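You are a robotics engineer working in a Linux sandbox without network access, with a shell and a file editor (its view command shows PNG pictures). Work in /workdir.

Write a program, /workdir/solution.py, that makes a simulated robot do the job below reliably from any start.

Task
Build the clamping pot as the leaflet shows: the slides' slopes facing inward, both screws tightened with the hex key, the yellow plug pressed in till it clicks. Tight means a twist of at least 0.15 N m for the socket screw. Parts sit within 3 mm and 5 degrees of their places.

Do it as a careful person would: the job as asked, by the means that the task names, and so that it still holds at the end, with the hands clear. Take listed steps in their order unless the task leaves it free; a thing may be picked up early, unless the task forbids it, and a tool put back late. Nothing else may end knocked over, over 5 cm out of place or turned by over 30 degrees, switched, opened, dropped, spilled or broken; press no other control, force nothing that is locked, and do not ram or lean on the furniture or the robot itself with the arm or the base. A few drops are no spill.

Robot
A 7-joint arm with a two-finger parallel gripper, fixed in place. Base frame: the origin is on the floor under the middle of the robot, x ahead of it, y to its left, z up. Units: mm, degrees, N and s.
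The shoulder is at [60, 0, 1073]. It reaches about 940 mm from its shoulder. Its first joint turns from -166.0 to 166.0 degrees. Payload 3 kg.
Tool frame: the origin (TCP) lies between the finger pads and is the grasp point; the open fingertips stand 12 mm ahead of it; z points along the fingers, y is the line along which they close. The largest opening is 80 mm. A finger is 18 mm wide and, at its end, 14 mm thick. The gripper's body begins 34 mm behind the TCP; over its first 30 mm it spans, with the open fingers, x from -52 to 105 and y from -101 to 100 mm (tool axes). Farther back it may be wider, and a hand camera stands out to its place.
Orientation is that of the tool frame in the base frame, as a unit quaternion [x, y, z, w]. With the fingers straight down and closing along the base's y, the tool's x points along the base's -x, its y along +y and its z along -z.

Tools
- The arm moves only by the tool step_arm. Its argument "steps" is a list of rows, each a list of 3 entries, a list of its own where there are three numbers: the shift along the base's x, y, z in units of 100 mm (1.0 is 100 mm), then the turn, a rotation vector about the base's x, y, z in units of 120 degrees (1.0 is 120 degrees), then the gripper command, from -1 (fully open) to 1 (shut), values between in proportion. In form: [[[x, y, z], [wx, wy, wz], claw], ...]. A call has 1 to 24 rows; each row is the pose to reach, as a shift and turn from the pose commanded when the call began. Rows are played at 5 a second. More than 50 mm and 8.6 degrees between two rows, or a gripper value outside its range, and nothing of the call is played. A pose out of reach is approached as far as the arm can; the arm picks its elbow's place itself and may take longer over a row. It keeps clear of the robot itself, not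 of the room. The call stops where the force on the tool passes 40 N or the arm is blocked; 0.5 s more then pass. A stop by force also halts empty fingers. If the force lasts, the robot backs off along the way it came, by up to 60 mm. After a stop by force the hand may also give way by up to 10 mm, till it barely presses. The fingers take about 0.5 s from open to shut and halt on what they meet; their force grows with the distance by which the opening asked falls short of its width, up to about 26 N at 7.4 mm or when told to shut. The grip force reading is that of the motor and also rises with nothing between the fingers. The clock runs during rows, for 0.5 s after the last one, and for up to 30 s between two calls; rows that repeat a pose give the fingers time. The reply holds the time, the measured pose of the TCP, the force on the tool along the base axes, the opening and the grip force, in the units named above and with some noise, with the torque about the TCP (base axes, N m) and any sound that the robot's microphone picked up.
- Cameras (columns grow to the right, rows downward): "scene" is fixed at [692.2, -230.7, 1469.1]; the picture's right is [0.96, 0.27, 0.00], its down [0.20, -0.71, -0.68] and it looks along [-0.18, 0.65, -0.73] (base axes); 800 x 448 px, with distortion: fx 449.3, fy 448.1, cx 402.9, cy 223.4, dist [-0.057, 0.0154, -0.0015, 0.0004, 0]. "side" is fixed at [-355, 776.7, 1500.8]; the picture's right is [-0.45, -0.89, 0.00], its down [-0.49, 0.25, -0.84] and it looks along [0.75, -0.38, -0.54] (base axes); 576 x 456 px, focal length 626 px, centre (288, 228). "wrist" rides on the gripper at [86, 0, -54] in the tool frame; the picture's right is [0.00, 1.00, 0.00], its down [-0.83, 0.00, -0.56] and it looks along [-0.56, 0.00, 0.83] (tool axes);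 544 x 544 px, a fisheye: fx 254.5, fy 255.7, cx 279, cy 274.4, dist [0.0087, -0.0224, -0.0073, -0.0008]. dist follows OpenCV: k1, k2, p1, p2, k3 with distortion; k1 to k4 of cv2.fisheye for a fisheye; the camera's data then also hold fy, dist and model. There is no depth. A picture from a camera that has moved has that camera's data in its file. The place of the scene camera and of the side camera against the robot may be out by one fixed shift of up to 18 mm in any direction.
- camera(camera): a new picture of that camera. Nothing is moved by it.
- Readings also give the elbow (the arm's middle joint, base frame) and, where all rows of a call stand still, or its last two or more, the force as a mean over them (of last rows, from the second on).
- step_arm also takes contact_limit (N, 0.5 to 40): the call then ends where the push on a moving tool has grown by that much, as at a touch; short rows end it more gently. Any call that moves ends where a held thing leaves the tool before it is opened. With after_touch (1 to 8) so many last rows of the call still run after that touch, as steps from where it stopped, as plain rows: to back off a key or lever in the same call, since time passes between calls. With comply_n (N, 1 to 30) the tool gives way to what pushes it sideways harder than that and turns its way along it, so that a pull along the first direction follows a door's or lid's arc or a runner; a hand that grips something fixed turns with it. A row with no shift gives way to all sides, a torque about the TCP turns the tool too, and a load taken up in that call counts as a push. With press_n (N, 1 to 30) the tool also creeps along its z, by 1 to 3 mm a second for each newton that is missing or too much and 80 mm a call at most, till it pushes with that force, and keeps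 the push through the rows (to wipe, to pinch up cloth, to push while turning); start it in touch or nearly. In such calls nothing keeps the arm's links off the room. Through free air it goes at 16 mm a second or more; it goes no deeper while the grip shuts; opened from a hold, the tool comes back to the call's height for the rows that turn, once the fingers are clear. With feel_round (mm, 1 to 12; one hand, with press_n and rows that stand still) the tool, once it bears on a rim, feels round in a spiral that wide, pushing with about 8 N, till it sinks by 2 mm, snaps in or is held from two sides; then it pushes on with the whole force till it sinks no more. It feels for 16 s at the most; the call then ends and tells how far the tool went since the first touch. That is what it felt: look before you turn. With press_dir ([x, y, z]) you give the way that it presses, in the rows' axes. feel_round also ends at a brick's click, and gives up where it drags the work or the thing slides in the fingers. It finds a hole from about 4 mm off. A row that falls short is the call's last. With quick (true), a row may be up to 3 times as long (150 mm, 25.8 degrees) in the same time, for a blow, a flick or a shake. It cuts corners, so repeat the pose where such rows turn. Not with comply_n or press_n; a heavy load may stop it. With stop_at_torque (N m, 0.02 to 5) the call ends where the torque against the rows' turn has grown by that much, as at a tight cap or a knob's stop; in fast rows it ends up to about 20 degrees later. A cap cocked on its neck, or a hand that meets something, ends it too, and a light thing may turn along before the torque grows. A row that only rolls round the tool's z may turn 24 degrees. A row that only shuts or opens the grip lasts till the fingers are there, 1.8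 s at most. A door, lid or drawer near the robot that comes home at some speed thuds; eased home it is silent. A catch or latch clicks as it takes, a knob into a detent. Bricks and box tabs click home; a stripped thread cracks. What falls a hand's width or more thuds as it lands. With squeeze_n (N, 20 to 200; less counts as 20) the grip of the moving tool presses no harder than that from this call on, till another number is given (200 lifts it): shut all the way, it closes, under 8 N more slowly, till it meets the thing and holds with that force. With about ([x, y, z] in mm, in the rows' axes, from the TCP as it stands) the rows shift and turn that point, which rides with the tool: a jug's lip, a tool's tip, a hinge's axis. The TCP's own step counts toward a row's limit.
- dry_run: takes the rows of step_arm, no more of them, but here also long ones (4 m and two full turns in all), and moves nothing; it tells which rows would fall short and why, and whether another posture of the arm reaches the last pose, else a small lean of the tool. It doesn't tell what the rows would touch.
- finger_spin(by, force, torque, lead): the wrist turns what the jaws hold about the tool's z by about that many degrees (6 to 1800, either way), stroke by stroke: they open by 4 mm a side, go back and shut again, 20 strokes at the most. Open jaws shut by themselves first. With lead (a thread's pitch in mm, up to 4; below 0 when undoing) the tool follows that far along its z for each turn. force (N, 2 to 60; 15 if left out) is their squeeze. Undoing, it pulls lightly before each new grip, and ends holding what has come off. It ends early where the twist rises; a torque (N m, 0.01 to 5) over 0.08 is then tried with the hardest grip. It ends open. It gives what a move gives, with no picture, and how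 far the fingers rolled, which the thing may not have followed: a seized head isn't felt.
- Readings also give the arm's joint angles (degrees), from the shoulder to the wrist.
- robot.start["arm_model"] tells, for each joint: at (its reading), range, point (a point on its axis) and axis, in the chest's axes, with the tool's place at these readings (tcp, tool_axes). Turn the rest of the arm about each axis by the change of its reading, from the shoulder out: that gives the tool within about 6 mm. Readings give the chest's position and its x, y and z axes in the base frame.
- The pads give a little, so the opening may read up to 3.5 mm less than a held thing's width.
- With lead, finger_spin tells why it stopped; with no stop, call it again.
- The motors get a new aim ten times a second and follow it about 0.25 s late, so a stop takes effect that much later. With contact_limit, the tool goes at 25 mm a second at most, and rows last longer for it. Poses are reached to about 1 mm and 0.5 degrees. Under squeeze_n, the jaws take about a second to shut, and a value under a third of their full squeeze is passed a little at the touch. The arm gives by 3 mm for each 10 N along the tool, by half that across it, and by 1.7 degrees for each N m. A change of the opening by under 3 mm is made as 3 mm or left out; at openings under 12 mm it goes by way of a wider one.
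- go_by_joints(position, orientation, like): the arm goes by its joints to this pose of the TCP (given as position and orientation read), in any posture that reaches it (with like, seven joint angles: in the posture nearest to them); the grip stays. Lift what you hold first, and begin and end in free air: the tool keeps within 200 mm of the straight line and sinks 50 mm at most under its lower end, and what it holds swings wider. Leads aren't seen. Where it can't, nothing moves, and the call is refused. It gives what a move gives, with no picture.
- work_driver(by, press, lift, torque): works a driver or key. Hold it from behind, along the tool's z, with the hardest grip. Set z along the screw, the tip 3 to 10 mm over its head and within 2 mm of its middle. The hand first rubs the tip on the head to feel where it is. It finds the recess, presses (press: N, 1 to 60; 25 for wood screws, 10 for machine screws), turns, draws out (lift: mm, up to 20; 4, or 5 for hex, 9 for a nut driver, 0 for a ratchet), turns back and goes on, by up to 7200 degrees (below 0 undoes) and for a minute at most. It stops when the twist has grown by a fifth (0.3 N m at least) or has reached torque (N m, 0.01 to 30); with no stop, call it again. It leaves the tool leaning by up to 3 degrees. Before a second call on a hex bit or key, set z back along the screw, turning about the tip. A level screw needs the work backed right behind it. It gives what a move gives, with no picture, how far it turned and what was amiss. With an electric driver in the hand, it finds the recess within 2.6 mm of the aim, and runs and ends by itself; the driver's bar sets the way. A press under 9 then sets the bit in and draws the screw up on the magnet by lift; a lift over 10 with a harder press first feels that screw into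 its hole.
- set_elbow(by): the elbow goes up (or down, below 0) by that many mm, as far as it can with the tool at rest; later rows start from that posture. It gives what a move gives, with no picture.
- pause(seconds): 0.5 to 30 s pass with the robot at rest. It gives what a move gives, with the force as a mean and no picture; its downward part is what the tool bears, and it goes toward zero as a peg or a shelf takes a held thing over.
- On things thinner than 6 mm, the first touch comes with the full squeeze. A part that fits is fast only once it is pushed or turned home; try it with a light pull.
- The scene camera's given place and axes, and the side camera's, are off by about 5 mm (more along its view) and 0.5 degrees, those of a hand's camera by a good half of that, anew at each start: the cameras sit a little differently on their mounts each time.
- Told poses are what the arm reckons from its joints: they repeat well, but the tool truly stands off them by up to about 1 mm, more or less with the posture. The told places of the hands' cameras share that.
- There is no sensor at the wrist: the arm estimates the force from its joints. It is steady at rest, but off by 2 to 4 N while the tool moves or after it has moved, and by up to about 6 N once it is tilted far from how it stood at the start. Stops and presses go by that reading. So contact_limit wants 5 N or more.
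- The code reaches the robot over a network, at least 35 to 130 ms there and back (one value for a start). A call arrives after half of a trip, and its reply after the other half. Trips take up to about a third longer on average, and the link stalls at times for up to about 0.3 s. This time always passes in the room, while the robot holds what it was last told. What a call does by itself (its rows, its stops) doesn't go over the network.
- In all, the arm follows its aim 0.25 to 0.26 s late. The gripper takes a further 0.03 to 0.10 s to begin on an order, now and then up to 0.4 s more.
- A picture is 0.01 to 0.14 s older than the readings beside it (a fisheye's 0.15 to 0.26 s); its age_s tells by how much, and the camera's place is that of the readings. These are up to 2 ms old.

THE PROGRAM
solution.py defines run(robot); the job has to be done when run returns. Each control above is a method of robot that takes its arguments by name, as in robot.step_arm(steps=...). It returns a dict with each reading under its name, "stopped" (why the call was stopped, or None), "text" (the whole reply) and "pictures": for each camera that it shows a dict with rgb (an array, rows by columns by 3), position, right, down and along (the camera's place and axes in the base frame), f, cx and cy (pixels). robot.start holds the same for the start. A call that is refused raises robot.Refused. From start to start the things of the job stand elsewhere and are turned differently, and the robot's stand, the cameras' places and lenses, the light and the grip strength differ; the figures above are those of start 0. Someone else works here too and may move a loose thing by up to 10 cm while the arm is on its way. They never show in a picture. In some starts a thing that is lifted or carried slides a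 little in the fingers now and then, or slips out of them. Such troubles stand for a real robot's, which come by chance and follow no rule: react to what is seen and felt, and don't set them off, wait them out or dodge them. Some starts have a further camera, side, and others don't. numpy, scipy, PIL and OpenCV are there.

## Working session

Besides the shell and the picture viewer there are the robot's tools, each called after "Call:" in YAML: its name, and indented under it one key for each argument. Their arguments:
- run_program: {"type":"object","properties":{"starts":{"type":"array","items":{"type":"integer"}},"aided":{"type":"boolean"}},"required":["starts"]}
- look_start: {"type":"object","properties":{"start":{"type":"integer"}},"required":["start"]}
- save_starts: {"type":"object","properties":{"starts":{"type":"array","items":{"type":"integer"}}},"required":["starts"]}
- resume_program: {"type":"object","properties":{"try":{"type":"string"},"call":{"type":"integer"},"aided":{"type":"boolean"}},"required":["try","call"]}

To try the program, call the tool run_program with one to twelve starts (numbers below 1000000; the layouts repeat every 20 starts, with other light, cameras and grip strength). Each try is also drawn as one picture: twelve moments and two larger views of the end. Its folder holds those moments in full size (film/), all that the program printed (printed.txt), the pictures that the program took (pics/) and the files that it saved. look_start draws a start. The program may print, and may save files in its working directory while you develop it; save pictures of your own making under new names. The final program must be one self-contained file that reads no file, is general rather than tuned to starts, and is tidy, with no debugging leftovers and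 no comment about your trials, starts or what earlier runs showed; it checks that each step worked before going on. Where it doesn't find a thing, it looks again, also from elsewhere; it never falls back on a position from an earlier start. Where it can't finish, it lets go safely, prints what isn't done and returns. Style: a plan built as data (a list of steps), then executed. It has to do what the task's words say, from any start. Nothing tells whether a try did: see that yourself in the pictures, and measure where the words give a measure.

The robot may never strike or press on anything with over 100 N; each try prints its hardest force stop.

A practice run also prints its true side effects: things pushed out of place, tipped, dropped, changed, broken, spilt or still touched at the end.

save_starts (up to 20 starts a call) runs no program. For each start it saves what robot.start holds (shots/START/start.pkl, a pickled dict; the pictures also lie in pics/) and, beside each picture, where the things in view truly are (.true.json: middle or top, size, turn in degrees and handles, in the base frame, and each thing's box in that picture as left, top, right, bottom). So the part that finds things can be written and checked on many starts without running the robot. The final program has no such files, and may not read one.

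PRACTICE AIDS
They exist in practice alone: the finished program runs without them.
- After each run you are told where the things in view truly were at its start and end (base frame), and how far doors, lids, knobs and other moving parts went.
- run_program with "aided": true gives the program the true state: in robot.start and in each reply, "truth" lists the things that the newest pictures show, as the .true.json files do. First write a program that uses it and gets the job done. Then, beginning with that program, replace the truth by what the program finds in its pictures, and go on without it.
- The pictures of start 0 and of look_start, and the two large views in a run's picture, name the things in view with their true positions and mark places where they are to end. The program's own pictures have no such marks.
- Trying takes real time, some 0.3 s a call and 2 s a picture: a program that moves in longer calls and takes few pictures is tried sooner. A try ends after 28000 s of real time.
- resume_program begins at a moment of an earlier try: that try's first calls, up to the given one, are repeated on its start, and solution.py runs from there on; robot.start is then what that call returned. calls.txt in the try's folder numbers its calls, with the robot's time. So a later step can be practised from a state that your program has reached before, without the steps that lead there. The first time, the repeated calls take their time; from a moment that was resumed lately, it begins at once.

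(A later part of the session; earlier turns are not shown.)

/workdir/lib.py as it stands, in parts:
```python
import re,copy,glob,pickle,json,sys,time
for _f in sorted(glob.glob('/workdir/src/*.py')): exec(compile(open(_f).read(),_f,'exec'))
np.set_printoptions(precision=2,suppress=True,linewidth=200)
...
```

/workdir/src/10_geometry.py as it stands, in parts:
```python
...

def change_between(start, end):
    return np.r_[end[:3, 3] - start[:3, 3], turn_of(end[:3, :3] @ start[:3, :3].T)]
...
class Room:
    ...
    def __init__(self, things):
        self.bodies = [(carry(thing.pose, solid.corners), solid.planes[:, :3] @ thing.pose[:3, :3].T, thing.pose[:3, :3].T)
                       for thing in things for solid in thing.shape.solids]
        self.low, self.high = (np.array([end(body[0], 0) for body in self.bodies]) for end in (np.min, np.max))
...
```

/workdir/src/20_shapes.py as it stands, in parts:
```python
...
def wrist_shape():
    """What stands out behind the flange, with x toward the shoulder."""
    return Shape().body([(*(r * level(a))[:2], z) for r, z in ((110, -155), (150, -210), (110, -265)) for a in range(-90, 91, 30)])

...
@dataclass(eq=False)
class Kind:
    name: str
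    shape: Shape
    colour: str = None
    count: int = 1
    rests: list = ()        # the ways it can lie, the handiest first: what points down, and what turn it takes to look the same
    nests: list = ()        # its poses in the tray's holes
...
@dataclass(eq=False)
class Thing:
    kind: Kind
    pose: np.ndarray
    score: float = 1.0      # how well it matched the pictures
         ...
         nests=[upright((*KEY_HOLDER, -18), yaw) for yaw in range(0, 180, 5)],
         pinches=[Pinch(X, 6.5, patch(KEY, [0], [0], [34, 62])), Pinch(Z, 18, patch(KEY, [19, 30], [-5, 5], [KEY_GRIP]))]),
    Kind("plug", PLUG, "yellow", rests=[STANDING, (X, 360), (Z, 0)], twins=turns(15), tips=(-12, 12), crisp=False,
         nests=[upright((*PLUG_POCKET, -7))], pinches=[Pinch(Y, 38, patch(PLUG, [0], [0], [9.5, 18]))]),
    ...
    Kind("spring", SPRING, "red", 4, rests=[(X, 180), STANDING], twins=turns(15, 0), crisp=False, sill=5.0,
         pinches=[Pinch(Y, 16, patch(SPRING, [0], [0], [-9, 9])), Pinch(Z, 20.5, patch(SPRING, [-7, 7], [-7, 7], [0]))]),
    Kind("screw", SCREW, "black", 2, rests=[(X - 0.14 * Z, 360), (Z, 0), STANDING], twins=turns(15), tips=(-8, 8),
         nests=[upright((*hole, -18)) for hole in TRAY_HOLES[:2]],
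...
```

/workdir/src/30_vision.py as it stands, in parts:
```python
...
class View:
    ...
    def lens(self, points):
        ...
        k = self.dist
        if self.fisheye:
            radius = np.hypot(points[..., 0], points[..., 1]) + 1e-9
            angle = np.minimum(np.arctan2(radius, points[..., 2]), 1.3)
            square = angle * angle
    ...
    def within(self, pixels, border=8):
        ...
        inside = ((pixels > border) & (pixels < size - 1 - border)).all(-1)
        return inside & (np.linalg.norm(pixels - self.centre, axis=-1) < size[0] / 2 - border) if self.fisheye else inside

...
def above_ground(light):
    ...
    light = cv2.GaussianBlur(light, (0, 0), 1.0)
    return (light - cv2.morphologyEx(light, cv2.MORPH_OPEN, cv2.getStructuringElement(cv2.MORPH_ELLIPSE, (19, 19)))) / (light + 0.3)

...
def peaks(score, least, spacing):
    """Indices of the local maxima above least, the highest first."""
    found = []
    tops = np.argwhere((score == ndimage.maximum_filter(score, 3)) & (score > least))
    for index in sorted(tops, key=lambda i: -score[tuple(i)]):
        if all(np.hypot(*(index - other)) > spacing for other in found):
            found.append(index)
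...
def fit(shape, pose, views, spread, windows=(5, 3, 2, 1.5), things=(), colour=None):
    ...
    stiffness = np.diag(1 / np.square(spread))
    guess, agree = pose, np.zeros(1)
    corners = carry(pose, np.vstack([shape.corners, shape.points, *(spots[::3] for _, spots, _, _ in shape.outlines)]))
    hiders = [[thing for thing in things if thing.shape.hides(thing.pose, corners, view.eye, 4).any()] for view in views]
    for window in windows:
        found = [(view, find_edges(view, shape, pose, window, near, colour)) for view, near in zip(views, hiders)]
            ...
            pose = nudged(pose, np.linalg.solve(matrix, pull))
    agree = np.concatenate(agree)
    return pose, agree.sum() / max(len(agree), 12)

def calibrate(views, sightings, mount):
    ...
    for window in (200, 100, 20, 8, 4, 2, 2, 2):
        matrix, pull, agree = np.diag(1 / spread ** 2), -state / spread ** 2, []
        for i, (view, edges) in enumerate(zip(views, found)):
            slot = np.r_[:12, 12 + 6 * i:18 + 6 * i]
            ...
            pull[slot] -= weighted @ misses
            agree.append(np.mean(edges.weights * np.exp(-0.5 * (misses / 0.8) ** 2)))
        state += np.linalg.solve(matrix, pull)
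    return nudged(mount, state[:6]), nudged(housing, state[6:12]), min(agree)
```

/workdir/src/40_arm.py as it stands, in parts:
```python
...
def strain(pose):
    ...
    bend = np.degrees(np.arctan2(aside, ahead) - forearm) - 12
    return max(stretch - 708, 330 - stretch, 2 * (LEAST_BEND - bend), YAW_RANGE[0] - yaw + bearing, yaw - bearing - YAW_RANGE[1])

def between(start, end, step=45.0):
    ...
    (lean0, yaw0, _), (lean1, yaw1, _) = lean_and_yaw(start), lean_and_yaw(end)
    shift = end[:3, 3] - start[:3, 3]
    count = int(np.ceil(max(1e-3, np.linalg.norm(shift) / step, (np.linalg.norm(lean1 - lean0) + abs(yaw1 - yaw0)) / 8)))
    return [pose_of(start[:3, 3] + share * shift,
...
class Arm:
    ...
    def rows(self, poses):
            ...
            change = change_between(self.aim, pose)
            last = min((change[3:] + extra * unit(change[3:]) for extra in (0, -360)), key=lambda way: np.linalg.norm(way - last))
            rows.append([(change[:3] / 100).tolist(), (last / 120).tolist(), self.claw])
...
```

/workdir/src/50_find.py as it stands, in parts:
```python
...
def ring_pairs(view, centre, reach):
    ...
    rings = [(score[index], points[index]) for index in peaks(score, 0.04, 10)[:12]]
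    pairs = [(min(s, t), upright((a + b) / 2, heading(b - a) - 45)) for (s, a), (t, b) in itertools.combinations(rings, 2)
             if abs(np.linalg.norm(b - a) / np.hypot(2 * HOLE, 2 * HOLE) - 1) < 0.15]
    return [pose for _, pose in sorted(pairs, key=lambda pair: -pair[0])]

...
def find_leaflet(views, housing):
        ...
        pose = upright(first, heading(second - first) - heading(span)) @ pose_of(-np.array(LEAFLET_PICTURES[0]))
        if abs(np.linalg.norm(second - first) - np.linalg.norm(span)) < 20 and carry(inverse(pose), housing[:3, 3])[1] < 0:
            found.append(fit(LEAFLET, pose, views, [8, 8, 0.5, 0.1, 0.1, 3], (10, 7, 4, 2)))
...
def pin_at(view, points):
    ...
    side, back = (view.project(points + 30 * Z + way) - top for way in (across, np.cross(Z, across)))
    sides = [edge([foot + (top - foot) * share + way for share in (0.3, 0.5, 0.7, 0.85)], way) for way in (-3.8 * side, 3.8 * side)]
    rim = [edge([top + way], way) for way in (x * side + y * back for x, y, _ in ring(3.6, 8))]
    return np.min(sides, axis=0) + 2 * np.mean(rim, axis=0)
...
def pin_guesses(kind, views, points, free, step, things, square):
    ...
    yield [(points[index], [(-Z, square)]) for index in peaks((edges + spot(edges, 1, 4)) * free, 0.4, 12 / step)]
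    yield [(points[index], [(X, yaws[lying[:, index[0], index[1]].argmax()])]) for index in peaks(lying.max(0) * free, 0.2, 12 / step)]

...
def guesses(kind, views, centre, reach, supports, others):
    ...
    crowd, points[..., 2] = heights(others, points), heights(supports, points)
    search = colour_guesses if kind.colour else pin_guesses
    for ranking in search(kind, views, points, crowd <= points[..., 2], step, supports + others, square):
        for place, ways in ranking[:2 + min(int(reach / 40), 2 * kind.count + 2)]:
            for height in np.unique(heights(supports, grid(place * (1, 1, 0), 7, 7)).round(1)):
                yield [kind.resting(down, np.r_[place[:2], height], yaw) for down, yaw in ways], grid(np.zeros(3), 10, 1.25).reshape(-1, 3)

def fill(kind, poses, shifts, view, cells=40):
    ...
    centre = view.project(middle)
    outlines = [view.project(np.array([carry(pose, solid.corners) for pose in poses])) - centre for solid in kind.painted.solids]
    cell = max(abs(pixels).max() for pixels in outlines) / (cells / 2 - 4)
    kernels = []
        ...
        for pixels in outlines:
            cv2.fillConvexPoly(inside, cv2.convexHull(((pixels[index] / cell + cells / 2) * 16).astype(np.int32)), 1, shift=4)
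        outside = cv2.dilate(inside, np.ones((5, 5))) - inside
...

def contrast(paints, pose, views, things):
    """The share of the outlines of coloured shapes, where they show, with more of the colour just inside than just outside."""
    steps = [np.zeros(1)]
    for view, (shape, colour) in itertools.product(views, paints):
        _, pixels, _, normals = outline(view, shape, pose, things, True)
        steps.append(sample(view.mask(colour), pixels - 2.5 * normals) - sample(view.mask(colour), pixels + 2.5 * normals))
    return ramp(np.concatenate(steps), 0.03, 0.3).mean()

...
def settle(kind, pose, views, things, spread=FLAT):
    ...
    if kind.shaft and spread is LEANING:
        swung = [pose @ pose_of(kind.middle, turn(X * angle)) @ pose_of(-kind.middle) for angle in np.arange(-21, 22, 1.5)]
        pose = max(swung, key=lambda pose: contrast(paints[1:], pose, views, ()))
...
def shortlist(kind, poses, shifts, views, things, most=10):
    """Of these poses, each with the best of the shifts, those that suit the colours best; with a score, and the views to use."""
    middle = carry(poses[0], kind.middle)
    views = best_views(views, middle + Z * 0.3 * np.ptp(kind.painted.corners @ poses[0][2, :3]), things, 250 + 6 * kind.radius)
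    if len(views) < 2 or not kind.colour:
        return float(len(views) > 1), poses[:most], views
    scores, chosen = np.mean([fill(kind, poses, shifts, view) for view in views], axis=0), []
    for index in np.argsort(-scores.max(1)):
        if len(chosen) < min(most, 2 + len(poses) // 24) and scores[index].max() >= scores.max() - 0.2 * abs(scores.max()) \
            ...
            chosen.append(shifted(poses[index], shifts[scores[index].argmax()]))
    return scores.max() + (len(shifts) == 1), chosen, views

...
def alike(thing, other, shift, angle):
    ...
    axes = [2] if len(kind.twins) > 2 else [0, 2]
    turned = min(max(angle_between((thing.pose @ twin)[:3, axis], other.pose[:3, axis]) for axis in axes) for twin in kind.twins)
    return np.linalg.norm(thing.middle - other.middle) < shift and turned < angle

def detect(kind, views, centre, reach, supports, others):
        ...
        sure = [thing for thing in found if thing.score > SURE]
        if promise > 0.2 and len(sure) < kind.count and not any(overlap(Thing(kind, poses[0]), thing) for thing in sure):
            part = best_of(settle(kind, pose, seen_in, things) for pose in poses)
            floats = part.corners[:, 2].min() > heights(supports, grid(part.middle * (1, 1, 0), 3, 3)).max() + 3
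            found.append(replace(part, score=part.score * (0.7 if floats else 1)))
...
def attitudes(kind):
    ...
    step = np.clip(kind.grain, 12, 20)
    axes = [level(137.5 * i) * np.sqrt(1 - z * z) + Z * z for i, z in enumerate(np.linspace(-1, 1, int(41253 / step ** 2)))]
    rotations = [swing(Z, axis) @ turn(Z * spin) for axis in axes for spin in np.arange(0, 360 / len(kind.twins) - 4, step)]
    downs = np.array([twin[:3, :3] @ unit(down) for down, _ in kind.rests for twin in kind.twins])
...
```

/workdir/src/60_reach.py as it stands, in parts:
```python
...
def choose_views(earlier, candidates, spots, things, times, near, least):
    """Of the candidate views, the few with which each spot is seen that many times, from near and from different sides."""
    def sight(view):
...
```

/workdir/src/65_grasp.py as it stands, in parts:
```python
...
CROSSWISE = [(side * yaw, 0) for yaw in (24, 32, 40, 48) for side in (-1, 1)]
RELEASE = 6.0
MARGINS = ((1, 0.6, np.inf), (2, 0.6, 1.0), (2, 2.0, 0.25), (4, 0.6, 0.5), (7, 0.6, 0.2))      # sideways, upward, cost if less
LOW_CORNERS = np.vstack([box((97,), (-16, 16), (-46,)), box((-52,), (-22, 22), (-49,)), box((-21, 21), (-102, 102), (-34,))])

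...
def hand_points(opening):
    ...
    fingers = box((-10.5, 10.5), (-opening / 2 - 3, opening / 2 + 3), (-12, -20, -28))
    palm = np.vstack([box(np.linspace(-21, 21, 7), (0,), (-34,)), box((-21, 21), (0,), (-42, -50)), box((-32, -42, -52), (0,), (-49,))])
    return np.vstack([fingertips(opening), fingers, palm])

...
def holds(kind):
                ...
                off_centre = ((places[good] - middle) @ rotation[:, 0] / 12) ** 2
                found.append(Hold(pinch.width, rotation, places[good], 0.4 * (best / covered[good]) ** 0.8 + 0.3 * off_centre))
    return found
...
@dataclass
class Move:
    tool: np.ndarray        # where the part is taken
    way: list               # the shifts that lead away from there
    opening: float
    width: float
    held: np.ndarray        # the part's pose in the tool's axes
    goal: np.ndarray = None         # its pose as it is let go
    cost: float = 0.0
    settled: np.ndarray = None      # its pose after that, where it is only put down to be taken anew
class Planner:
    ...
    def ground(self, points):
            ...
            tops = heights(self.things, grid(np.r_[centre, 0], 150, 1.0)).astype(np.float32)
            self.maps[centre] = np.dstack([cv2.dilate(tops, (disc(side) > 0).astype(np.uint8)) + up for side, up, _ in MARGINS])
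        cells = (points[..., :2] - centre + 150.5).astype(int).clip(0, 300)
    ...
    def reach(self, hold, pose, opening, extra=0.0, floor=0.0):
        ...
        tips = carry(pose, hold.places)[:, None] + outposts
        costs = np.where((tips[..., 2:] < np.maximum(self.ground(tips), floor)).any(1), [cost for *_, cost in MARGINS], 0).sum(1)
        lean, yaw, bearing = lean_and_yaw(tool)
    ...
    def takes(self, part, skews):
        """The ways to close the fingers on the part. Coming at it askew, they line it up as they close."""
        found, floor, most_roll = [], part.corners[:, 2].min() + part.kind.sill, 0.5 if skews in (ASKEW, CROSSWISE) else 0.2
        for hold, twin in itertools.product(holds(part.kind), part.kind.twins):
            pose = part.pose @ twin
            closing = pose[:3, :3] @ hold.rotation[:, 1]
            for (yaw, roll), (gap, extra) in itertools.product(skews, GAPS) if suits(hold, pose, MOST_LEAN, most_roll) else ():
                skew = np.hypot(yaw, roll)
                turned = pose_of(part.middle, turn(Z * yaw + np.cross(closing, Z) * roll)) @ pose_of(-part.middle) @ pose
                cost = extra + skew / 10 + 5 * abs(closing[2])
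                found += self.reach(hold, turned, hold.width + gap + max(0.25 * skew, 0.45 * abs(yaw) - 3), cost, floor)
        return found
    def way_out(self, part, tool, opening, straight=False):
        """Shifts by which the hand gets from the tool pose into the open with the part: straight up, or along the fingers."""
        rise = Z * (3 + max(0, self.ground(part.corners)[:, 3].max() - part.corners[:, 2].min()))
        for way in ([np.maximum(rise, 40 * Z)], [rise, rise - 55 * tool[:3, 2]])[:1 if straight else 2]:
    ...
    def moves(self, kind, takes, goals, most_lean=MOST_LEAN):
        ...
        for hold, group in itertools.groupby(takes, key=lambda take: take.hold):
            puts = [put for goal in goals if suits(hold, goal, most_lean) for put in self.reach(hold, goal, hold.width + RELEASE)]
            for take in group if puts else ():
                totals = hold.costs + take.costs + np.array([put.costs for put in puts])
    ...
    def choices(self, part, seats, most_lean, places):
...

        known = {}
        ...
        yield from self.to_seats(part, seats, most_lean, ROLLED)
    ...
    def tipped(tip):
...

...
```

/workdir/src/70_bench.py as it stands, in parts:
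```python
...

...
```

```bash
cd /workdir && rm -rf src_old && cp -r src src_old && python3 - <<'E'
from ed import *
# 10
sub('10','''def change_between(''','''def about(point, vector):
    """The pose that turns things about that point."""
    return pose_of(point, turn(vector)) @ pose_of(-point)


def change_between(''')
sub('10','''        self.bodies = [(carry(thing.pose, solid.corners), solid.planes[:, :3] @ thing.pose[:3, :3].T, thing.pose[:3, :3].T)
                       for thing in things for solid in thing.shape.solids]''',
'''        placed = [(thing.pose, thing.pose[:3, :3].T, solid) for thing in things for solid in thing.shape.solids]
        self.bodies = [(carry(pose, solid.corners), solid.planes[:, :3] @ axes, axes) for pose, axes, solid in placed]''')
# 20
sub('20','''    return Shape().body([(*(r * level(a))[:2], z) for r, z in ((110, -155), (150, -210), (110, -265)) for a in range(-90, 91, 30)])''',
'''    profile = ((110, -155), (150, -210), (110, -265))
    return Shape().body([radius * level(angle) + z * Z for radius, z in profile for angle in range(-90, 91, 30)])''')
sub('20','''    rests: list = ()        # the ways it can lie, the handiest first: what points down, and what turn it takes to look the same''',
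'''    rests: list = ()        # how it can lie, the handiest first: what points down, and after what turn it looks alike''')
sub('20','''[34, 62])), Pinch(Z, 18,''','''[34, 62])),
                  Pinch(Z, 18,''')
sub('20','''[-9, 9])), Pinch(Z, 20.5,''','''[-9, 9])),
                  Pinch(Z, 20.5,''')
sub('20','''    @property
    def rest(self):''','''    @property
    def bottom(self):
        return self.corners[:, 2].min()

    @property
    def rest(self):''')
sub('20','''class Kind:
    name: str''','''class Kind:
    """What is known beforehand of one sort of thing."""
    name: str''')
sub('20','''class Thing:
    kind: Kind''','''class Thing:
    """A thing of some kind, where it is believed to be."""
    kind: Kind''')
# 30
sub('30','''        return inside & (np.linalg.norm(pixels - self.centre, axis=-1) < size[0] / 2 - border) if self.fisheye else inside''',
'''        if self.fisheye:
            inside &= np.linalg.norm(pixels - self.centre, axis=-1) < size[0] / 2 - border
        return inside''')
sub('30','''    return (light - cv2.morphologyEx(light, cv2.MORPH_OPEN, cv2.getStructuringElement(cv2.MORPH_ELLIPSE, (19, 19)))) / (light + 0.3)''',
'''    ground = cv2.morphologyEx(light, cv2.MORPH_OPEN, cv2.getStructuringElement(cv2.MORPH_ELLIPSE, (19, 19)))
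    return (light - ground) / (light + 0.3)''')
sub('30','''    hiders = [[thing for thing in things if thing.shape.hides(thing.pose, corners, view.eye, 4).any()] for view in views]''',
'''    hiders = [[thing for thing in things if thing.shape.hides(thing.pose, corners, view.eye, 4).any()]
              for view in views]''')
sub('30','''    guess, agree = pose, np.zeros(1)
''','''    guess, agree = pose, []
''')
sub('30','''    agree = np.concatenate(agree)
    return pose, agree.sum() / max(len(agree), 12)''','''    return pose, sum(map(np.sum, agree)) / max(sum(map(len, agree)), 12)''')
sub('30','''        matrix, pull, agree = np.diag(1 / spread ** 2), -state / spread ** 2, []
''','''        matrix, pull = np.diag(1 / spread ** 2), -state / spread ** 2
''')
sub('30','''            agree.append(np.mean(edges.weights * np.exp(-0.5 * (misses / 0.8) ** 2)))
        state +=''','''        state +=''')
sub('30','''nudged(housing, state[6:12]), min(agree)''','''nudged(housing, state[6:12])''')
sub('70','''arm.mount, housing, _ = calibrate''','''arm.mount, housing = calibrate''')
# 40
sub('40','''    return max(stretch - 708, 330 - stretch, 2 * (LEAST_BEND - bend), YAW_RANGE[0] - yaw + bearing, yaw - bearing - YAW_RANGE[1])''',
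'''    twist = yaw - bearing
    return max(stretch - 708, 330 - stretch, 2 * (LEAST_BEND - bend), YAW_RANGE[0] - twist, twist - YAW_RANGE[1])''')
sub('40','''    shift = end[:3, 3] - start[:3, 3]
    count = int(np.ceil(max(1e-3, np.linalg.norm(shift) / step, (np.linalg.norm(lean1 - lean0) + abs(yaw1 - yaw0)) / 8)))''',
'''    shift, angle = end[:3, 3] - start[:3, 3], np.linalg.norm(lean1 - lean0) + abs(yaw1 - yaw0)
    count = int(np.ceil(max(1e-3, np.linalg.norm(shift) / step, angle / 8)))''')
sub('40','''            last = min((change[3:] + extra * unit(change[3:]) for extra in (0, -360)), key=lambda way: np.linalg.norm(way - last))''',
'''            ways = change[3:], change[3:] - 360 * unit(change[3:])
            last = min(ways, key=lambda way: np.linalg.norm(way - last))''')
# 50
sub('50','''heading(b - a) - 45)) for (s, a), (t, b) in itertools.combinations(rings, 2)
''','''heading(b - a) - 45))
             for (s, a), (t, b) in itertools.combinations(rings, 2)
''')
sub('50','''    found = []
    for first, second in itertools.permutations([points[index] for index in peaks(score, 0.15, 20)[:5]], 2):
        span = np.subtract(*LEAFLET_PICTURES[::-1])
''','''    found, span = [], np.subtract(*LEAFLET_PICTURES[::-1])
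    for first, second in itertools.permutations([points[index] for index in peaks(score, 0.15, 20)[:5]], 2):
''')
sub('50','''        if abs(np.linalg.norm(second - first) - np.linalg.norm(span)) < 20 and carry(inverse(pose), housing[:3, 3])[1] < 0:''',
'''        faces_housing = carry(inverse(pose), housing[:3, 3])[1] < 0
        if faces_housing and abs(np.linalg.norm(second - first) - np.linalg.norm(span)) < 20:''')
sub('50','''    sides = [edge([foot + (top - foot) * share + way for share in (0.3, 0.5, 0.7, 0.85)], way) for way in (-3.8 * side, 3.8 * side)]''',
'''    sides = [edge([foot + (top - foot) * share + way for share in (0.3, 0.5, 0.7, 0.85)], way)
             for way in (-3.8 * side, 3.8 * side)]''')
sub('50','''    yield [(points[index], [(X, yaws[lying[:, index[0], index[1]].argmax()])]) for index in peaks(lying.max(0) * free, 0.2, 12 / step)]''',
'''    best = lying.argmax(0)
    yield [(points[index], [(X, yaws[best[index]])]) for index in peaks(lying.max(0) * free, 0.2, 12 / step)]''')
sub('50','''                yield [kind.resting(down, np.r_[place[:2], height], yaw) for down, yaw in ways], grid(np.zeros(3), 10, 1.25).reshape(-1, 3)''',
'''                yield [kind.resting(down, np.r_[place[:2], height], yaw) for down, yaw in ways], shifts''')
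sub('50','''    search = colour_guesses if kind.colour else pin_guesses
''','''    search, shifts = colour_guesses if kind.colour else pin_guesses, grid(np.zeros(3), 10, 1.25).reshape(-1, 3)
''')
sub('50','''for pose in poses])) - centre for solid in kind.painted.solids]''','''for pose in poses])) - centre
                for solid in kind.painted.solids]''')
sub('50','''            cv2.fillConvexPoly(inside, cv2.convexHull(((pixels[index] / cell + cells / 2) * 16).astype(np.int32)), 1, shift=4)''',
'''            sixteenths = ((pixels[index] / cell + cells / 2) * 16).astype(np.int32)
            cv2.fillConvexPoly(inside, cv2.convexHull(sixteenths), 1, shift=4)''')
sub('50','''def contrast(paints, pose, views, things):
    """The share of the outlines of coloured shapes, where they show, with more of the colour just inside than just outside."""
    steps = [np.zeros(1)]
    for view, (shape, colour) in itertools.product(views, paints):
        _, pixels, _, normals = outline(view, shape, pose, things, True)
        steps.append(sample(view.mask(colour), pixels - 2.5 * normals) - sample(view.mask(colour), pixels + 2.5 * normals))
    return ramp(np.concatenate(steps), 0.03, 0.3).mean()''',
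'''def colour_steps(view, shape, colour, pose, things, reach):
    """The points of the outline that show, and how much more of the colour lies just inside each than just outside."""
    points, pixels, _, normals = outline(view, shape, pose, things, True)
    inside, outside = (sample(view.mask(colour), pixels + side * normals) for side in (-reach, reach))
    return points, inside - outside


def contrast(paints, pose, views, things):
    """The share of the outlines of coloured shapes along which their colour ends."""
    steps = [colour_steps(view, *paint, pose, things, 2.5)[1] for view in views for paint in paints]
    return ramp(np.concatenate([[0], *steps]), 0.03, 0.3).mean()''')
sub('50','''        if len(chosen) < 4 and np.linalg.norm(view.eye - point) < near and view.shows(point + ring(3, 4), things, -1).all() \\
                and all(angle_between(view.eye - point, other.eye - point) > 10 for other in chosen):
            chosen.append(view)''','''        if len(chosen) == 4 or np.linalg.norm(view.eye - point) >= near:
            break
        new_side = all(angle_between(view.eye - point, other.eye - point) > 10 for other in chosen)
        if new_side and view.shows(point + ring(3, 4), things, -1).all():
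            chosen.append(view)''')
sub('50','''pose @ pose_of(kind.middle, turn(X * angle)) @ pose_of(-kind.middle) for''','''pose @ about(kind.middle, X * angle) for''')
sub('50','''    """Of these poses, each with the best of the shifts, those that suit the colours best; with a score, and the views to use."""
    middle = carry(poses[0], kind.middle)
    views = best_views(views, middle + Z * 0.3 * np.ptp(kind.painted.corners @ poses[0][2, :3]), things, 250 + 6 * kind.radius)''',
'''    """Returns a score, the poses that suit the colours best, each with its best shift, and the views to go by."""
    near_top = carry(poses[0], kind.middle) + Z * 0.3 * np.ptp(kind.painted.corners @ poses[0][2, :3])
    views = best_views(views, near_top, things, 250 + 6 * kind.radius)''')
sub('50','''        if len(chosen) < min(most, 2 + len(poses) // 24) and scores[index].max() >= scores.max() - 0.2 * abs(scores.max()) \\
                and all(np.linalg.norm(change_between(poses[index], other)[3:]) > 1.6 * kind.grain for other in chosen):
''','''        if len(chosen) == min(most, 2 + len(poses) // 24) or scores[index].max() < best - 0.2 * abs(best):
            break
        if all(np.linalg.norm(change_between(poses[index], other)[3:]) > 1.6 * kind.grain for other in chosen):
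''')
sub('50','''    scores, chosen = np.mean([fill(kind, poses, shifts, view) for view in views], axis=0), []
''','''    scores = np.mean([fill(kind, poses, shifts, view) for view in views], axis=0)
    best, chosen = scores.max(), []
''')
sub('50','''    return scores.max() + (len(shifts) == 1), chosen, views''','''    return best + (len(shifts) == 1), chosen, views''')
sub('50','''for axis in axes) for twin in kind.twins)''','''for axis in axes)
                 for twin in kind.twins)''')
sub('50','''        if promise > 0.2 and len(sure) < kind.count and not any(overlap(Thing(kind, poses[0]), thing) for thing in sure):
''','''        if promise <= 0.2 or len(sure) >= kind.count:
            break
        if not any(overlap(Thing(kind, poses[0]), thing) for thing in sure):
''')
sub('50','''part.corners[:, 2].min() > heights''','''part.bottom > heights''')
sub('50','''    axes = [level(137.5 * i) * np.sqrt(1 - z * z) + Z * z for i, z in enumerate(np.linspace(-1, 1, int(41253 / step ** 2)))]
    rotations = [swing(Z, axis) @ turn(Z * spin) for axis in axes for spin in np.arange(0, 360 / len(kind.twins) - 4, step)]''',
'''    count, spins = int(360 ** 2 / np.pi / step ** 2), np.arange(0, 360 / len(kind.twins) - 4, step)
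    axes = [level(137.5 * i) * np.sqrt(1 - z * z) + Z * z for i, z in enumerate(np.linspace(-1, 1, count))]
    rotations = [swing(Z, axis) @ turn(Z * spin) for axis in axes for spin in spins]''')
# 60
sub('60','''    """Of the candidate views, the few with which each spot is seen that many times, from near and from different sides."""''',
'''    """The few candidate views with which each spot is seen that many times, from near and from different sides."""''')
# 65
sub('65','''MARGINS = ((1, 0.6, np.inf), (2, 0.6, 1.0), (2, 2.0, 0.25), (4, 0.6, 0.5), (7, 0.6, 0.2))      # sideways, upward, cost if less
LOW_CORNERS = np.vstack([box((97,), (-16, 16), (-46,)), box((-52,), (-22, 22), (-49,)), box((-21, 21), (-102, 102), (-34,))])''',
'''# The room that the fingers should have, sideways and upward, and the cost of having less.
MARGINS = ((1, 0.6, np.inf), (2, 0.6, 1.0), (2, 2.0, 0.25), (4, 0.6, 0.5), (7, 0.6, 0.2))
LOW_CORNERS = np.vstack([box((97,), (-16, 16), (-46,)), box((-52,), (-22, 22), (-49,)),
                         box((-21, 21), (-102, 102), (-34,))])''')
sub('65','''RELEASE = 6.0
''','''RELEASE = 6.0                           # by how much they open to let go
''')
sub('65','''    palm = np.vstack([box(np.linspace(-21, 21, 7), (0,), (-34,)), box((-21, 21), (0,), (-42, -50)), box((-32, -42, -52), (0,), (-49,))])''',
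'''    palm = np.vstack([box(np.linspace(-21, 21, 7), (0,), (-34,)), box((-21, 21), (0,), (-42, -50)),
                      box((-32, -42, -52), (0,), (-49,))])''')
sub('65','''                found.append(Hold(pinch.width, rotation, places[good], 0.4 * (best / covered[good]) ** 0.8 + 0.3 * off_centre))''',
'''                costs = 0.4 * (best / covered[good]) ** 0.8 + 0.3 * off_centre
                found.append(Hold(pinch.width, rotation, places[good], costs))''')
sub('65','''            self.maps[centre] = np.dstack([cv2.dilate(tops, (disc(side) > 0).astype(np.uint8)) + up for side, up, _ in MARGINS])''',
'''            self.maps[centre] = np.dstack([cv2.dilate(tops, np.uint8(disc(side) > 0)) + up for side, up, _ in MARGINS])''')
sub('65','''        costs = np.where((tips[..., 2:] < np.maximum(self.ground(tips), floor)).any(1), [cost for *_, cost in MARGINS], 0).sum(1)''',
'''        cramped = (tips[..., 2:] < np.maximum(self.ground(tips), floor)).any(1)
        costs = np.where(cramped, [cost for *_, cost in MARGINS], 0).sum(1)''')
sub('65','''part.corners[:, 2].min() + part.kind.sill''','''part.bottom + part.kind.sill''')
sub('65','''            closing = pose[:3, :3] @ hold.rotation[:, 1]
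            for (yaw, roll), (gap, extra) in itertools.product(skews, GAPS) if suits(hold, pose, MOST_LEAN, most_roll) else ():
                skew = np.hypot(yaw, roll)
                turned = pose_of(part.middle, turn(Z * yaw + np.cross(closing, Z) * roll)) @ pose_of(-part.middle) @ pose
                cost = extra + skew / 10 + 5 * abs(closing[2])
                found += self.reach(hold, turned, hold.width + gap + max(0.25 * skew, 0.45 * abs(yaw) - 3), cost, floor)''',
'''            if not suits(hold, pose, MOST_LEAN, most_roll):
                continue
            closing = pose[:3, :3] @ hold.rotation[:, 1]
            for (yaw, roll), (gap, extra) in itertools.product(skews, GAPS):
                skew = np.hypot(yaw, roll)
                turned = about(part.middle, Z * yaw + np.cross(closing, Z) * roll) @ pose
                opening = hold.width + gap + max(0.25 * skew, 0.45 * abs(yaw) - 3)
                found += self.reach(hold, turned, opening, extra + skew / 10 + 5 * abs(closing[2]), floor)''')
sub('65','''        """Shifts by which the hand gets from the tool pose into the open with the part: straight up, or along the fingers."""
        rise = Z * (3 + max(0, self.ground(part.corners)[:, 3].max() - part.corners[:, 2].min()))''',
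'''        """Shifts by which the hand gets into the open with the part: straight up, or else along the fingers."""
        rise = Z * (3 + max(0, self.ground(part.corners)[:, 3].max() - part.bottom))''')
sub('65','''            if all(hand_clearance(self.room, shifted(tool, a), b - a, opening, 0.5) >= 0.5 for a, b in zip(stops, stops[1:])) \\
                    and self.room.clearance(part.shape, shifted(part.pose, way[-1]), 120 * Z, 2) >= 2:''',
'''            legs = [(shifted(tool, start), end - start) for start, end in zip(stops, stops[1:])]
            hand_free = all(hand_clearance(self.room, *leg, opening, 0.5) >= 0.5 for leg in legs)
            if hand_free and self.room.clearance(part.shape, shifted(part.pose, way[-1]), 120 * Z, 2) >= 2:''')
sub('65','''if suits(hold, goal, most_lean) for put in''','''if suits(hold, goal, most_lean)
                    for put in''')
sub('65','''        known = {}
''','''        def changes(move):
            return not alike(Thing(part.kind, move.settled), part, 15, 25)

        known = {}
''')
sub('65','''            moves = self.to_rests(part, places, part.rest + 1, skews)
            yield from filter(leads_on, (move for move in moves if not alike(Thing(part.kind, move.settled), part, 15, 25)))''',
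'''            yield from filter(leads_on, filter(changes, self.to_rests(part, places, part.rest + 1, skews)))''')
sub('65','''Z * (Thing(kind, flat).corners[:, 2].min() + 1.5 - part.corners[:, 2].min())))''','''Z * (Thing(kind, flat).bottom + 1.5 - part.bottom)))''')
sub('65','''    return [tipped(0 * Z).pose] + [tipped(tip).pose for tip in tips if tipped(1.25 * tip).middle[2] > tipped(1.15 * tip).middle[2]]''',
'''    safe = [tip for tip in tips if tipped(1.25 * tip).middle[2] > tipped(1.15 * tip).middle[2]]
    return [tipped(tip).pose for tip in (0 * Z, *safe)]''')
sub('65','''class Move:
    tool: np.ndarray        # where the part is taken
    way: list               # the shifts that lead away from there
    opening: float
    width: float
    held: np.ndarray        # the part's pose in the tool's axes
''','''class Move:
    """How a part is taken, and where it is brought."""
    tool: np.ndarray                # where it is taken
    way: list                       # the shifts that lead away from there
    opening: float
    width: float
    held: np.ndarray                # its pose in the tool's axes
''')
# 70
sub('70','''            ahead = (centre - place) @ back
            return abs(np.linalg.norm(place - SHOULDER) - 600) - 3 * np.linalg.norm(place - centre) + max(ahead, 6 * ahead - 5 * front)''',
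'''            awkward = abs(np.linalg.norm(place - SHOULDER) - 600) - 3 * np.linalg.norm(place - centre)
            return awkward + ahead(place) + 5 * max(0, ahead(place) - front)''')
sub('70','''        def cost(place):
''','''        def ahead(points):
            return (centre - points) @ self.fixtures.get("leaflet", tray).pose[:3, 1]

        def cost(place):
''')
sub('70','''        back = self.fixtures.get("leaflet", tray).pose[:3, 1]
        front = ((centre - tray.corners) @ back).max()
        places = [place for radius in (150, 190) for place in ring(radius, 24, centre) if 0 < (centre - place) @ back < front + 30]''',
'''        front = ahead(tray.corners).max()
        places = [place for radius in (150, 190) for place in ring(radius, 24, centre) if 0 < ahead(place) < front + 30]''')
sub('70','''        for yaw, tilt, distance in ((0, 0, 165), (-85, 5, 165), (-85, 30, 165), (0, -20, 200), (85, 5, 165), (85, 30, 165)):''',
'''        for yaw, tilt, distance in ROUND_VIEWS:''')
sub('70','''TALL_PARTS, SMALL_PARTS =''','''ROUND_VIEWS = ((0, 0, 165), (-85, 5, 165), (-85, 30, 165), (0, -20, 200), (85, 5, 165), (85, 30, 165))
TALL_PARTS, SMALL_PARTS =''')
sub('70','''        poses = view_poses(self.arm, self.room(*subjects), targets, distance)
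''','''        possible = [self.arm.view_from(pose) for pose in view_poses(self.arm, self.room(*subjects), targets, distance)]
''')
sub('70','''choose_views(earlier, [self.arm.view_from(pose) for pose in poses], spots''','''choose_views(earlier, possible, spots''')
sub('70','''        return sum(other.kind is part.kind and np.linalg.norm(other.middle - part.middle) < 8 for other in self.letdowns)''',
'''        """How often such a part could not be taken from that place."""
        return sum(np.linalg.norm(other.middle - part.middle) < 8 for other in self.letdowns if other.kind is part.kind)''')
sub('70','''    def count(self, kind):
        return sum(part.kind is kind for part in self.fitted)
''','''    @property
    def floor(self):
        """The height of the bench's top."""
        return self.fixtures["bench"].pose[2, 3] if self.fixtures else BENCH_GUESS

    def in_pot(self, kind):
        return [part for part in self.fitted if part.kind is kind]

    def count(self, kind):
        return len(self.in_pot(kind))
''')
sub('70','''        floor = self.housing[2, 3] - HOUSING_HEIGHT
        points = grid(self.housing''','''        points = grid(self.housing''')
sub('70','''        wanted = (away <= margin + 70 * (3 - len(kit))) & (points[..., 2] < floor + 65) \\
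            & (np.linalg.norm(points[..., :2] - SHOULDER[:2], axis=2) < 900)
        targets = points[::4, ::4][wanted[::4, ::4]] * (1, 1, 0) + Z * floor''',
'''        in_reach = np.linalg.norm(points[..., :2] - SHOULDER[:2], axis=2) < 900
        wanted = in_reach & (away <= margin + 70 * (3 - len(kit))) & (points[..., 2] < self.floor + 65)
        targets = points[::4, ::4][wanted[::4, ::4]] * (1, 1, 0) + Z * self.floor''')
# 80
sub('80','''HEAD_TOP, TIGHT_TIP, PLUG_TOP = 32.0, 25.5, 43.5        # above the housing: a loose screw, the key in a tight one, the plug''',
'''# Heights above the housing: the top of a loose screw, the key's tip in a tight one, the top of the seated plug.
HEAD_TOP, TIGHT_TIP, PLUG_TOP = 32.0, 25.5, 43.5''')
sub('80','''        self.taken = replace(move, tool=tool, held=shifted(move.held, carry(inverse(arm.pose), tool[:3, 3]) * (1, 0, 1)))''',
'''        miss = carry(inverse(arm.pose), tool[:3, 3]) * (1, 0, 1)
        self.taken = replace(move, tool=tool, held=shifted(move.held, miss))''')
sub('80','''"""Creeps through the poses with the load, going on from wherever it touches. Returns whether it came to the last."""''',
'''"""Creeps through the poses with the load, going on from wherever it touches. Returns whether it got there."""''')
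sub('80','''"""The housing's or the tray's pose as the view shows it, which takes out the error of the arm's present posture."""''',
'''"""The housing's or the tray's pose as the view shows it, which takes out the error of the arm's posture."""''')
sub('80','''        for spread, windows in (((1, 1, 0.5, 0.1, 0.1, 0.4), (3, 2, 1.5)), ((5, 5, 0.5, 0.1, 0.1, 3), (12, 8, 5, 3, 2, 1.5))):''',
'''        narrow, wide = ((1, 1, 0.5, 0.1, 0.1, 0.4), (3, 2, 1.5)), ((5, 5, 0.5, 0.1, 0.1, 3), (12, 8, 5, 3, 2, 1.5))
        for spread, windows in (narrow, wide):''')
sub('80','''            return [base @ shifted(seat, away * outward(seat) + up * Z) @ inverse(self.load.pose) for away, up in fitting.lead]''',
'''            grip = inverse(self.load.pose)
            return [base @ shifted(seat, away * outward(seat) + up * Z) @ grip for away, up in fitting.lead]''')
sub('80','''            goals, places = [shifted(base @ seat, drop) for seat in seats], self.free_places(part)[:2 + self.doubt(part)]''',
'''            goals = [shifted(base @ seat, drop) for seat in seats]
            places = self.free_places(part)[:2 + self.doubt(part)]''')
sub('80','''        seats = [seat for seat in fitting.seats if not any(alike(Thing(kind, seat), part, 5, 180) for part in self.fitted if part.kind is kind)]
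        if (seat := self.bring(fitting, seats)) is None:''','''        free = [seat for seat in fitting.seats
                if not any(alike(Thing(kind, seat), part, 5, 180) for part in self.in_pot(kind))]
        if (seat := self.bring(fitting, free)) is None:''')
sub('80','''        pairs = [[pose_of(handle, tool_turn(yaw + flip + twist)) for twist in (0, wrap(self.key_yaw - yaw, 180))] for flip in (0, 180)]''',
'''        twists = 0, wrap(self.key_yaw - yaw, 180)
        pairs = [[pose_of(handle, tool_turn(yaw + flip + twist)) for twist in twists] for flip in (0, 180)]''')
sub('80','''        return self.load is not None and self.load.kind is KINDS["key"] or any(self.doubt(key) < 3 for key in self.fallen_keys())''',
'''        in_hand = self.load is not None and self.load.kind is KINDS["key"]
        return in_hand or any(self.doubt(key) < 3 for key in self.fallen_keys())''')
sub('80','''            points, pixels, _, normals = outline(view, KEY_TIP, pose, (), True)
            steps = sample(view.mask("black"), pixels - 1.5 * normals) - sample(view.mask("black"), pixels + 1.5 * normals)
            end, *sides = (steps[abs(points[:, 2] - height) < half] for height, half in ((0, 1), (5, 3), (13, 5)))
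            return end.sum() / max(6, len(end)) * min(ramp(side.sum() / max(6, len(side)), 0.05, 0.25) for side in sides)''',
'''            points, steps = colour_steps(view, KEY_TIP, "black", pose, (), 1.5)
            bands = (steps[abs(points[:, 2] - height) < half] for height, half in ((0, 1), (5, 3), (13, 5)))
            end, *sides = (band.sum() / max(6, len(band)) for band in bands)
            return end * ramp(min(sides), 0.05, 0.25)''')
sub('80','BENCH_GUESS','self.floor',0)
# 90
sub('90','''KEY_UP = Fitting(KINDS["key"], KINDS["key"].nests[::4], [(0''','''KEY_UP = Fitting(KINDS["key"], KINDS["key"].nests[::4],
                 [(0''')
sub('90','''    kind = fitting.kind
    return Step(title, lambda job: job.fit_part(fitting), lambda job: job.count(kind) == kind.count, 15 + 8 * kind.count)''',
'''    kind, count = fitting.kind, fitting.kind.count
    return Step(title, lambda job: job.fit_part(fitting), lambda job: job.count(kind) == count, 15 + 8 * count)''')
E
awk 'length>120 {print substr(FILENAME,5,2)":"FNR":"$0}' src/*.py; cat evalstock.py | head -40; cat evalplan.py | head -40
```

```text
exec(open('/workdir/lib.py').read())
from multiprocessing import Pool
cv2.setNumThreads(1)
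names=sys.argv[2].split(',') if len(sys.argv)>2 else TALL_PARTS+SMALL_PARTS
def first_survey(run):
    if run.startswith('017'):
        b,V=dataset(run); return b.fixtures,b.views,b.loose
    V=log(run); n=next(i for i,e in enumerate(V.raw) if 'survey' not in e['tag'] and 'scan' not in e['tag'] and 'calibrate' not in e['tag'] and 'find_housing' not in e['tag'] or 'confirm' in e['tag'])
    b=bench_at(V[n]); return b.fixtures,V[1:n],b.loose
def one(run):
    s=int(run.split('start')[1]); F,V,L=first_survey(run); lines=[]; t0=time.time()
    sup=[t for k,t in F.items() if k in('bench','housing','tray','mat')]; others=[t for t in F.values() if t not in sup]
    for t in L:
        if t.kind.name not in names: (sup if t.kind.name=='cover' else others).append(t)
    for n in names:
        k=KINDS[n]; f=detect(k,V,F['housing'].pose[:3,3],420,sup,others); T=true(s,n if n!='key' else 'hex')[:k.count]; out=[]; hit=set()
        for th in f[:k.count+2]:
            e=[np.linalg.norm(np.array(t['centre'])-th.middle) for t in T]; ok=not e or min(e)<8
            if e and ok: hit.add(np.argmin(e))
            out.append(f'{th.score*100:.0f}'+('' if ok else f'X{th.rest}'))
        lines.append(n[:3]+' '+' '.join(out)+' MISS'*(len(T)-len(hit))); (sup if n=='cover' else others).extend(f[:k.count])
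    return f'{s} {len(V)}v {time.time()-t0:.0f}s '+' | '.join(lines)
if __name__=='__main__':
  runs=sorted(d.split('/')[-1] for p in sys.argv[1].split(',') for d in glob.glob(f'/workdir/runs/{p}*') if glob.glob(d+'/*.pkl'))
  with Pool(2) as p:
    for l in p.imap(one,runs): print(l,flush=True)
exec(open('/workdir/dims.py').read())
import os
from multiprocessing import Pool
cv2.setNumThreads(1)
def stock(s):
    f=f'/workdir/cache/stock{s}.pkl'
    if not os.path.exists(f):
        V,F=survey(s); sup=list(F.values()); others=[]
        for n in ['cover','key','plug','bush','slide','spring','screw']:
            found=detect(KINDS[n],V,F['housing'].pose[:3,3],400,sup,others)
            T=true(s,n)
            others+=[t for t in found if not T or n=='key' or min(np.linalg.norm(np.array(u['centre'])-t.middle) for u in T)<8][:KINDS[n].count]
        for t in true(s,'pin'): others.append(Thing(KINDS['pin'],upright(np.array(t['centre'])-15*Z,heading(F['tray'].pose[:,0]))))
        pickle.dump(({k:t.pose for k,t in F.items()},[(t.kind.name,t.pose) for t in others]),open(f,'wb'))
    F,L=pickle.load(open(f,'rb'))
    return {k:Thing(KINDS[k],p) for k,p in F.items()},[Thing(KINDS[n],p) for n,p in L]
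FIT={f.kind.name:f for f in (BUSH_IN,SLIDES_IN,SPRINGS_IN,PINS_IN,COVER_ON,SCREWS_IN,PLUG_IN)}
SEATS={n:[shifted(p,f.lead[-1][1]*Z) for p in f.seats] for n,f in FIT.items()}
def places_of(F,L):
    b=Bench.__new__(Bench); b.fixtures=F; b.fitted=[]; b.loose=L; return b.free_places(None)
def desc(m):
    a,b=m.tool,m.goal@inverse(m.held)
    t=lambda p:np.degrees(np.arcsin(p[2,0]))
    return f"{t(a):.0f}/{t(b):.0f}"+('w%d'%m.width if m.width in(22,33) else '')+('s%.0f'%((m.opening-m.width)%6*4) if (m.opening-m.width)%6>.1 else '')+('n' if m.opening-m.width<8 else '')+('A' if len(m.way)>1 else '')
def one(s):
    F,L=stock(s); H=F['housing'].pose; fitted=[]; out=[]; t0=time.time()
    for n,seats in SEATS.items():
        k=KINDS[n]; free=[H@p for p in seats]; o=[]
        for part in sorted([t for t in L if t.kind is k],key=lambda t:-t.rest if n!='screw' else t.pose[2,2]):
            L.remove(part); P=Planner([*F.values(),*fitted,*L]); txt=''
            places=places_of(F,fitted+L)[:2]
            for hop in range(5):
                m=next(P.choices(part,free,FIT[n].most_lean,places),None)
                if not m: txt+='FAIL'+str(part.rest)+str(carry(inverse(H),part.middle).round()); break
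                if m.settled is None:
                    txt+=desc(m); g=min(free,key=lambda g:np.linalg.norm(carry(g,k.middle)-carry(m.goal,k.middle))); free=[x for x in free if x is not g]; fitted.append(Thing(k,g)); break
                new=Thing(k,m.settled); txt+=f'r{part.rest}>{new.rest}:'+desc(m)+' '; part=new
            else: txt+='LOOP'
            o.append(txt)
        o=[x for x in o if x.replace('-','').replace('1/','0/')!='0/0']
```

```bash
cd /workdir && python3 - <<'E'
from ed import *
sub('90','''        except Trouble as trouble:
''','''        except Exception as trouble:        # a Trouble, or anything unforeseen
''')
E
sed -i "s#glob.glob('/workdir/src/\*.py')#glob.glob('/workdir/'+__import__('os').environ.get('SRC','src')+'/*.py')#" lib.py
cat > cmp.py <<'E'
exec(open('/workdir/lib.py').read())
cv2.setNumThreads(1)
V=log('028_start121')
n=next(i for i,e in enumerate(V.raw) if 'confirm' in e['tag'])
b=bench_at(V[n]); b.views=V[1:n]; b.letdowns=[]; b.searches=1
print([round(x,3) for x in find_leaflet(b.views,b.housing).pose[:3,3]])
b.take_stock(TALL_PARTS+SMALL_PARTS,False)
for t in b.loose: print(t.kind.name,t.middle,round(t.score,4))
for t in b.loose:
    f={f.kind.name:f for f in (BUSH_IN,SLIDES_IN,SPRINGS_IN,PINS_IN,COVER_ON,SCREWS_IN,PLUG_IN)}.get(t.kind.name)
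    if f:
        m=next(Planner(b.things(t)).choices(t,[shifted(b.housing@s,f.lead[-1][1]*Z) for s in f.seats],f.most_lean,b.free_places(t)[:2]),None)
        print(t.kind.name,m and (m.tool[:3,3],m.goal[:3,3],round(m.cost,4)))
for i,e in enumerate(V.raw):
    if e['tag'].startswith('check_key'):
        j=bench_at(V[i]); j.taken=Move(None,None,0,0,pose_of(KEY_GRIP*Z,DOWN)); print(round(j.see_key(V[i]),2),end=' ')
t=b.listed(KINDS['slide'])[0]; r=examine(replace(t,score=0.3),best_views(b.views,t.middle,[],300),[]); print(r.middle,r.score)
print(WRIST.corners.sum(0))
E
(SRC=src_old python3 cmp.py > /tmp/old.txt 2>&1 &) ; python3 cmp.py > /tmp/new.txt 2>&1; sleep 8; diff /tmp/old.txt /tmp/new.txt && echo same; tail -22 /tmp/new.txt
```

```text
same
spring [461.97 534.83 759.84] 0.6074
screw [521.42 196.64 744.88] 0.7202
screw [797.84 226.42 744.64] 0.6722
pin [650.97 328.07 754.54] 0.7811
pin [588.49  56.15 754.5 ] 0.5845
cover (array([718.68, 252.12, 794.92]), array([568.97, 395.11, 784.19]), np.float64(0.5062))
plug (array([633.78, 115.13, 780.93]), array([568.97, 395.11, 811.19]), np.float64(4.9467))
bush (array([631.13, 249.04, 791.06]), array([568.97, 395.11, 801.89]), np.float64(0.6388))
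slide (array([422.6 , 571.04, 772.9 ]), array([550.83, 376.61, 785.09]), np.float64(1.0795))
slide (array([402.77, 602.69, 772.93]), array([550.83, 376.61, 785.09]), np.float64(1.0946))
slide (array([508.83, 509.59, 762.69]), array([393.43, 322.4 , 751.82]), np.float64(6.6287))
slide (array([340.43, 570.73, 756.54]), array([393.43, 322.4 , 751.82]), np.float64(3.0977))
spring (array([495.83, 571.33, 770.81]), array([603.17, 361.57, 787.09]), np.float64(0.7955))
spring (array([393.5 , 461.76, 770.91]), array([603.17, 361.57, 787.09]), np.float64(0.8127))
spring (array([427.47, 498.43, 771.  ]), array([603.17, 361.57, 787.09]), np.float64(0.8001))
spring (array([462.  , 534.81, 770.84]), array([603.17, 361.57, 787.09]), np.float64(0.8062))
screw (array([509.47, 181.77, 755.27]), array([380.59, 386.55, 743.95]), np.float64(1.826))
screw (array([802.48, 221.38, 754.08]), array([364.35, 370.31, 747.28]), np.float64(4.1001))
pin (array([647.8 , 331.33, 765.52]), array([614.93, 395.56, 802.89]), np.float64(1.5302))
pin (array([588.55,  56.12, 765.5 ]), array([614.93, 395.56, 802.89]), np.float64(0.5022))
-0.4 -0.4 -0.2 -0.2 0.6 0.8 1.8 [419.43 574.06 759.73] 0.3
[ 1380.86     0.   -4410.  ]
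```

Call:
run_program:
  starts: [123,124,125,126,127,128,130,131,132,133,134,138]
  aided: true

```text
start 123: the simulator could not run this start; take another

start 124: the simulator could not run this start; take another

start 125: the simulator could not run this start; take another

start 126: the simulator could not run this start; take another

start 127: the simulator could not run this start; take another

start 128: the simulator could not run this start; take another

start 130: the simulator could not run this start; take another

start 131: the simulator could not run this start; take another

start 132: the simulator could not run this start; take another

start 133: the simulator could not run this start; take another

start 134: the simulator could not run this start; take another

start 138: the simulator could not run this start; take another
```

```bash
cd /workdir; ls -d runs/029* 2>/dev/null; ls -la runs/029_start123 2>/dev/null; cat solution.py; df -h /workdir /tmp | cat; du -sh runs; free -m; ps aux --sort=-%cpu | head -8 | cut -c1-160
```

```text
runs/029_start123
runs/029_start124
runs/029_start125
runs/029_start126
runs/029_start127
runs/029_start128
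runs/029_start130
runs/029_start131
runs/029_start132
runs/029_start133
runs/029_start134
runs/029_start138
total 112
drwxr-xr-x   4 agent agent  4096 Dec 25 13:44 .
drwxr-xr-x 143 agent agent  4096 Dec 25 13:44 ..
drwxr-xr-x   2 agent agent 53248 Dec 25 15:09 .link
-rw-r--r--   1 agent agent 14167 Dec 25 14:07 dev.txt
drwxr-xr-x   2 agent agent 20480 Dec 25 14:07 pics
-rw-r--r--   1 agent agent   204 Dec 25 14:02 printed.txt
-rw-r--r--   1 agent agent    40 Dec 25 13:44 solution.py
exec(open('/workdir/devrun.py').read())
Filesystem      Size  Used Avail Use% Mounted on
/dev/vda        252G  9.8G   72G  13% /
/dev/vda        252G  9.8G   72G  13% /
8.3G	runs
               total        used        free      shared  buff/cache   available
Mem:            3984         386        3603          13         236        3598
Swap:              0           0           0
USER       PID %CPU %MEM    VSZ   RSS TTY      STAT START   TIME COMMAND
root        51  2.0  0.0      0     0 ?        S    02:30  15:13 [kswapd0]
root         1  0.5  0.3  67520 14600 ?        S<Ll 02:30   4:19 /process_api --firecracker-init --addr 0.0.0.0:2024 --max-ws-buffer-size 32768 --block-local-co
root       353  0.1  0.0      0     0 ?        I<   02:30   1:29 [kworker/1:1H-kblockd]
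root     11149  0.1  0.0      0     0 ?        I    13:42   0:07 [kworker/0:0-cgroup_pidlist_destroy]
root     11286  0.1  0.0      0     0 ?        I    14:29   0:02 [kworker/1:0-mm_percpu_wq]
root     11291  0.0  0.0      0     0 ?        I    15:09   0:00 [kdamond.0]
```

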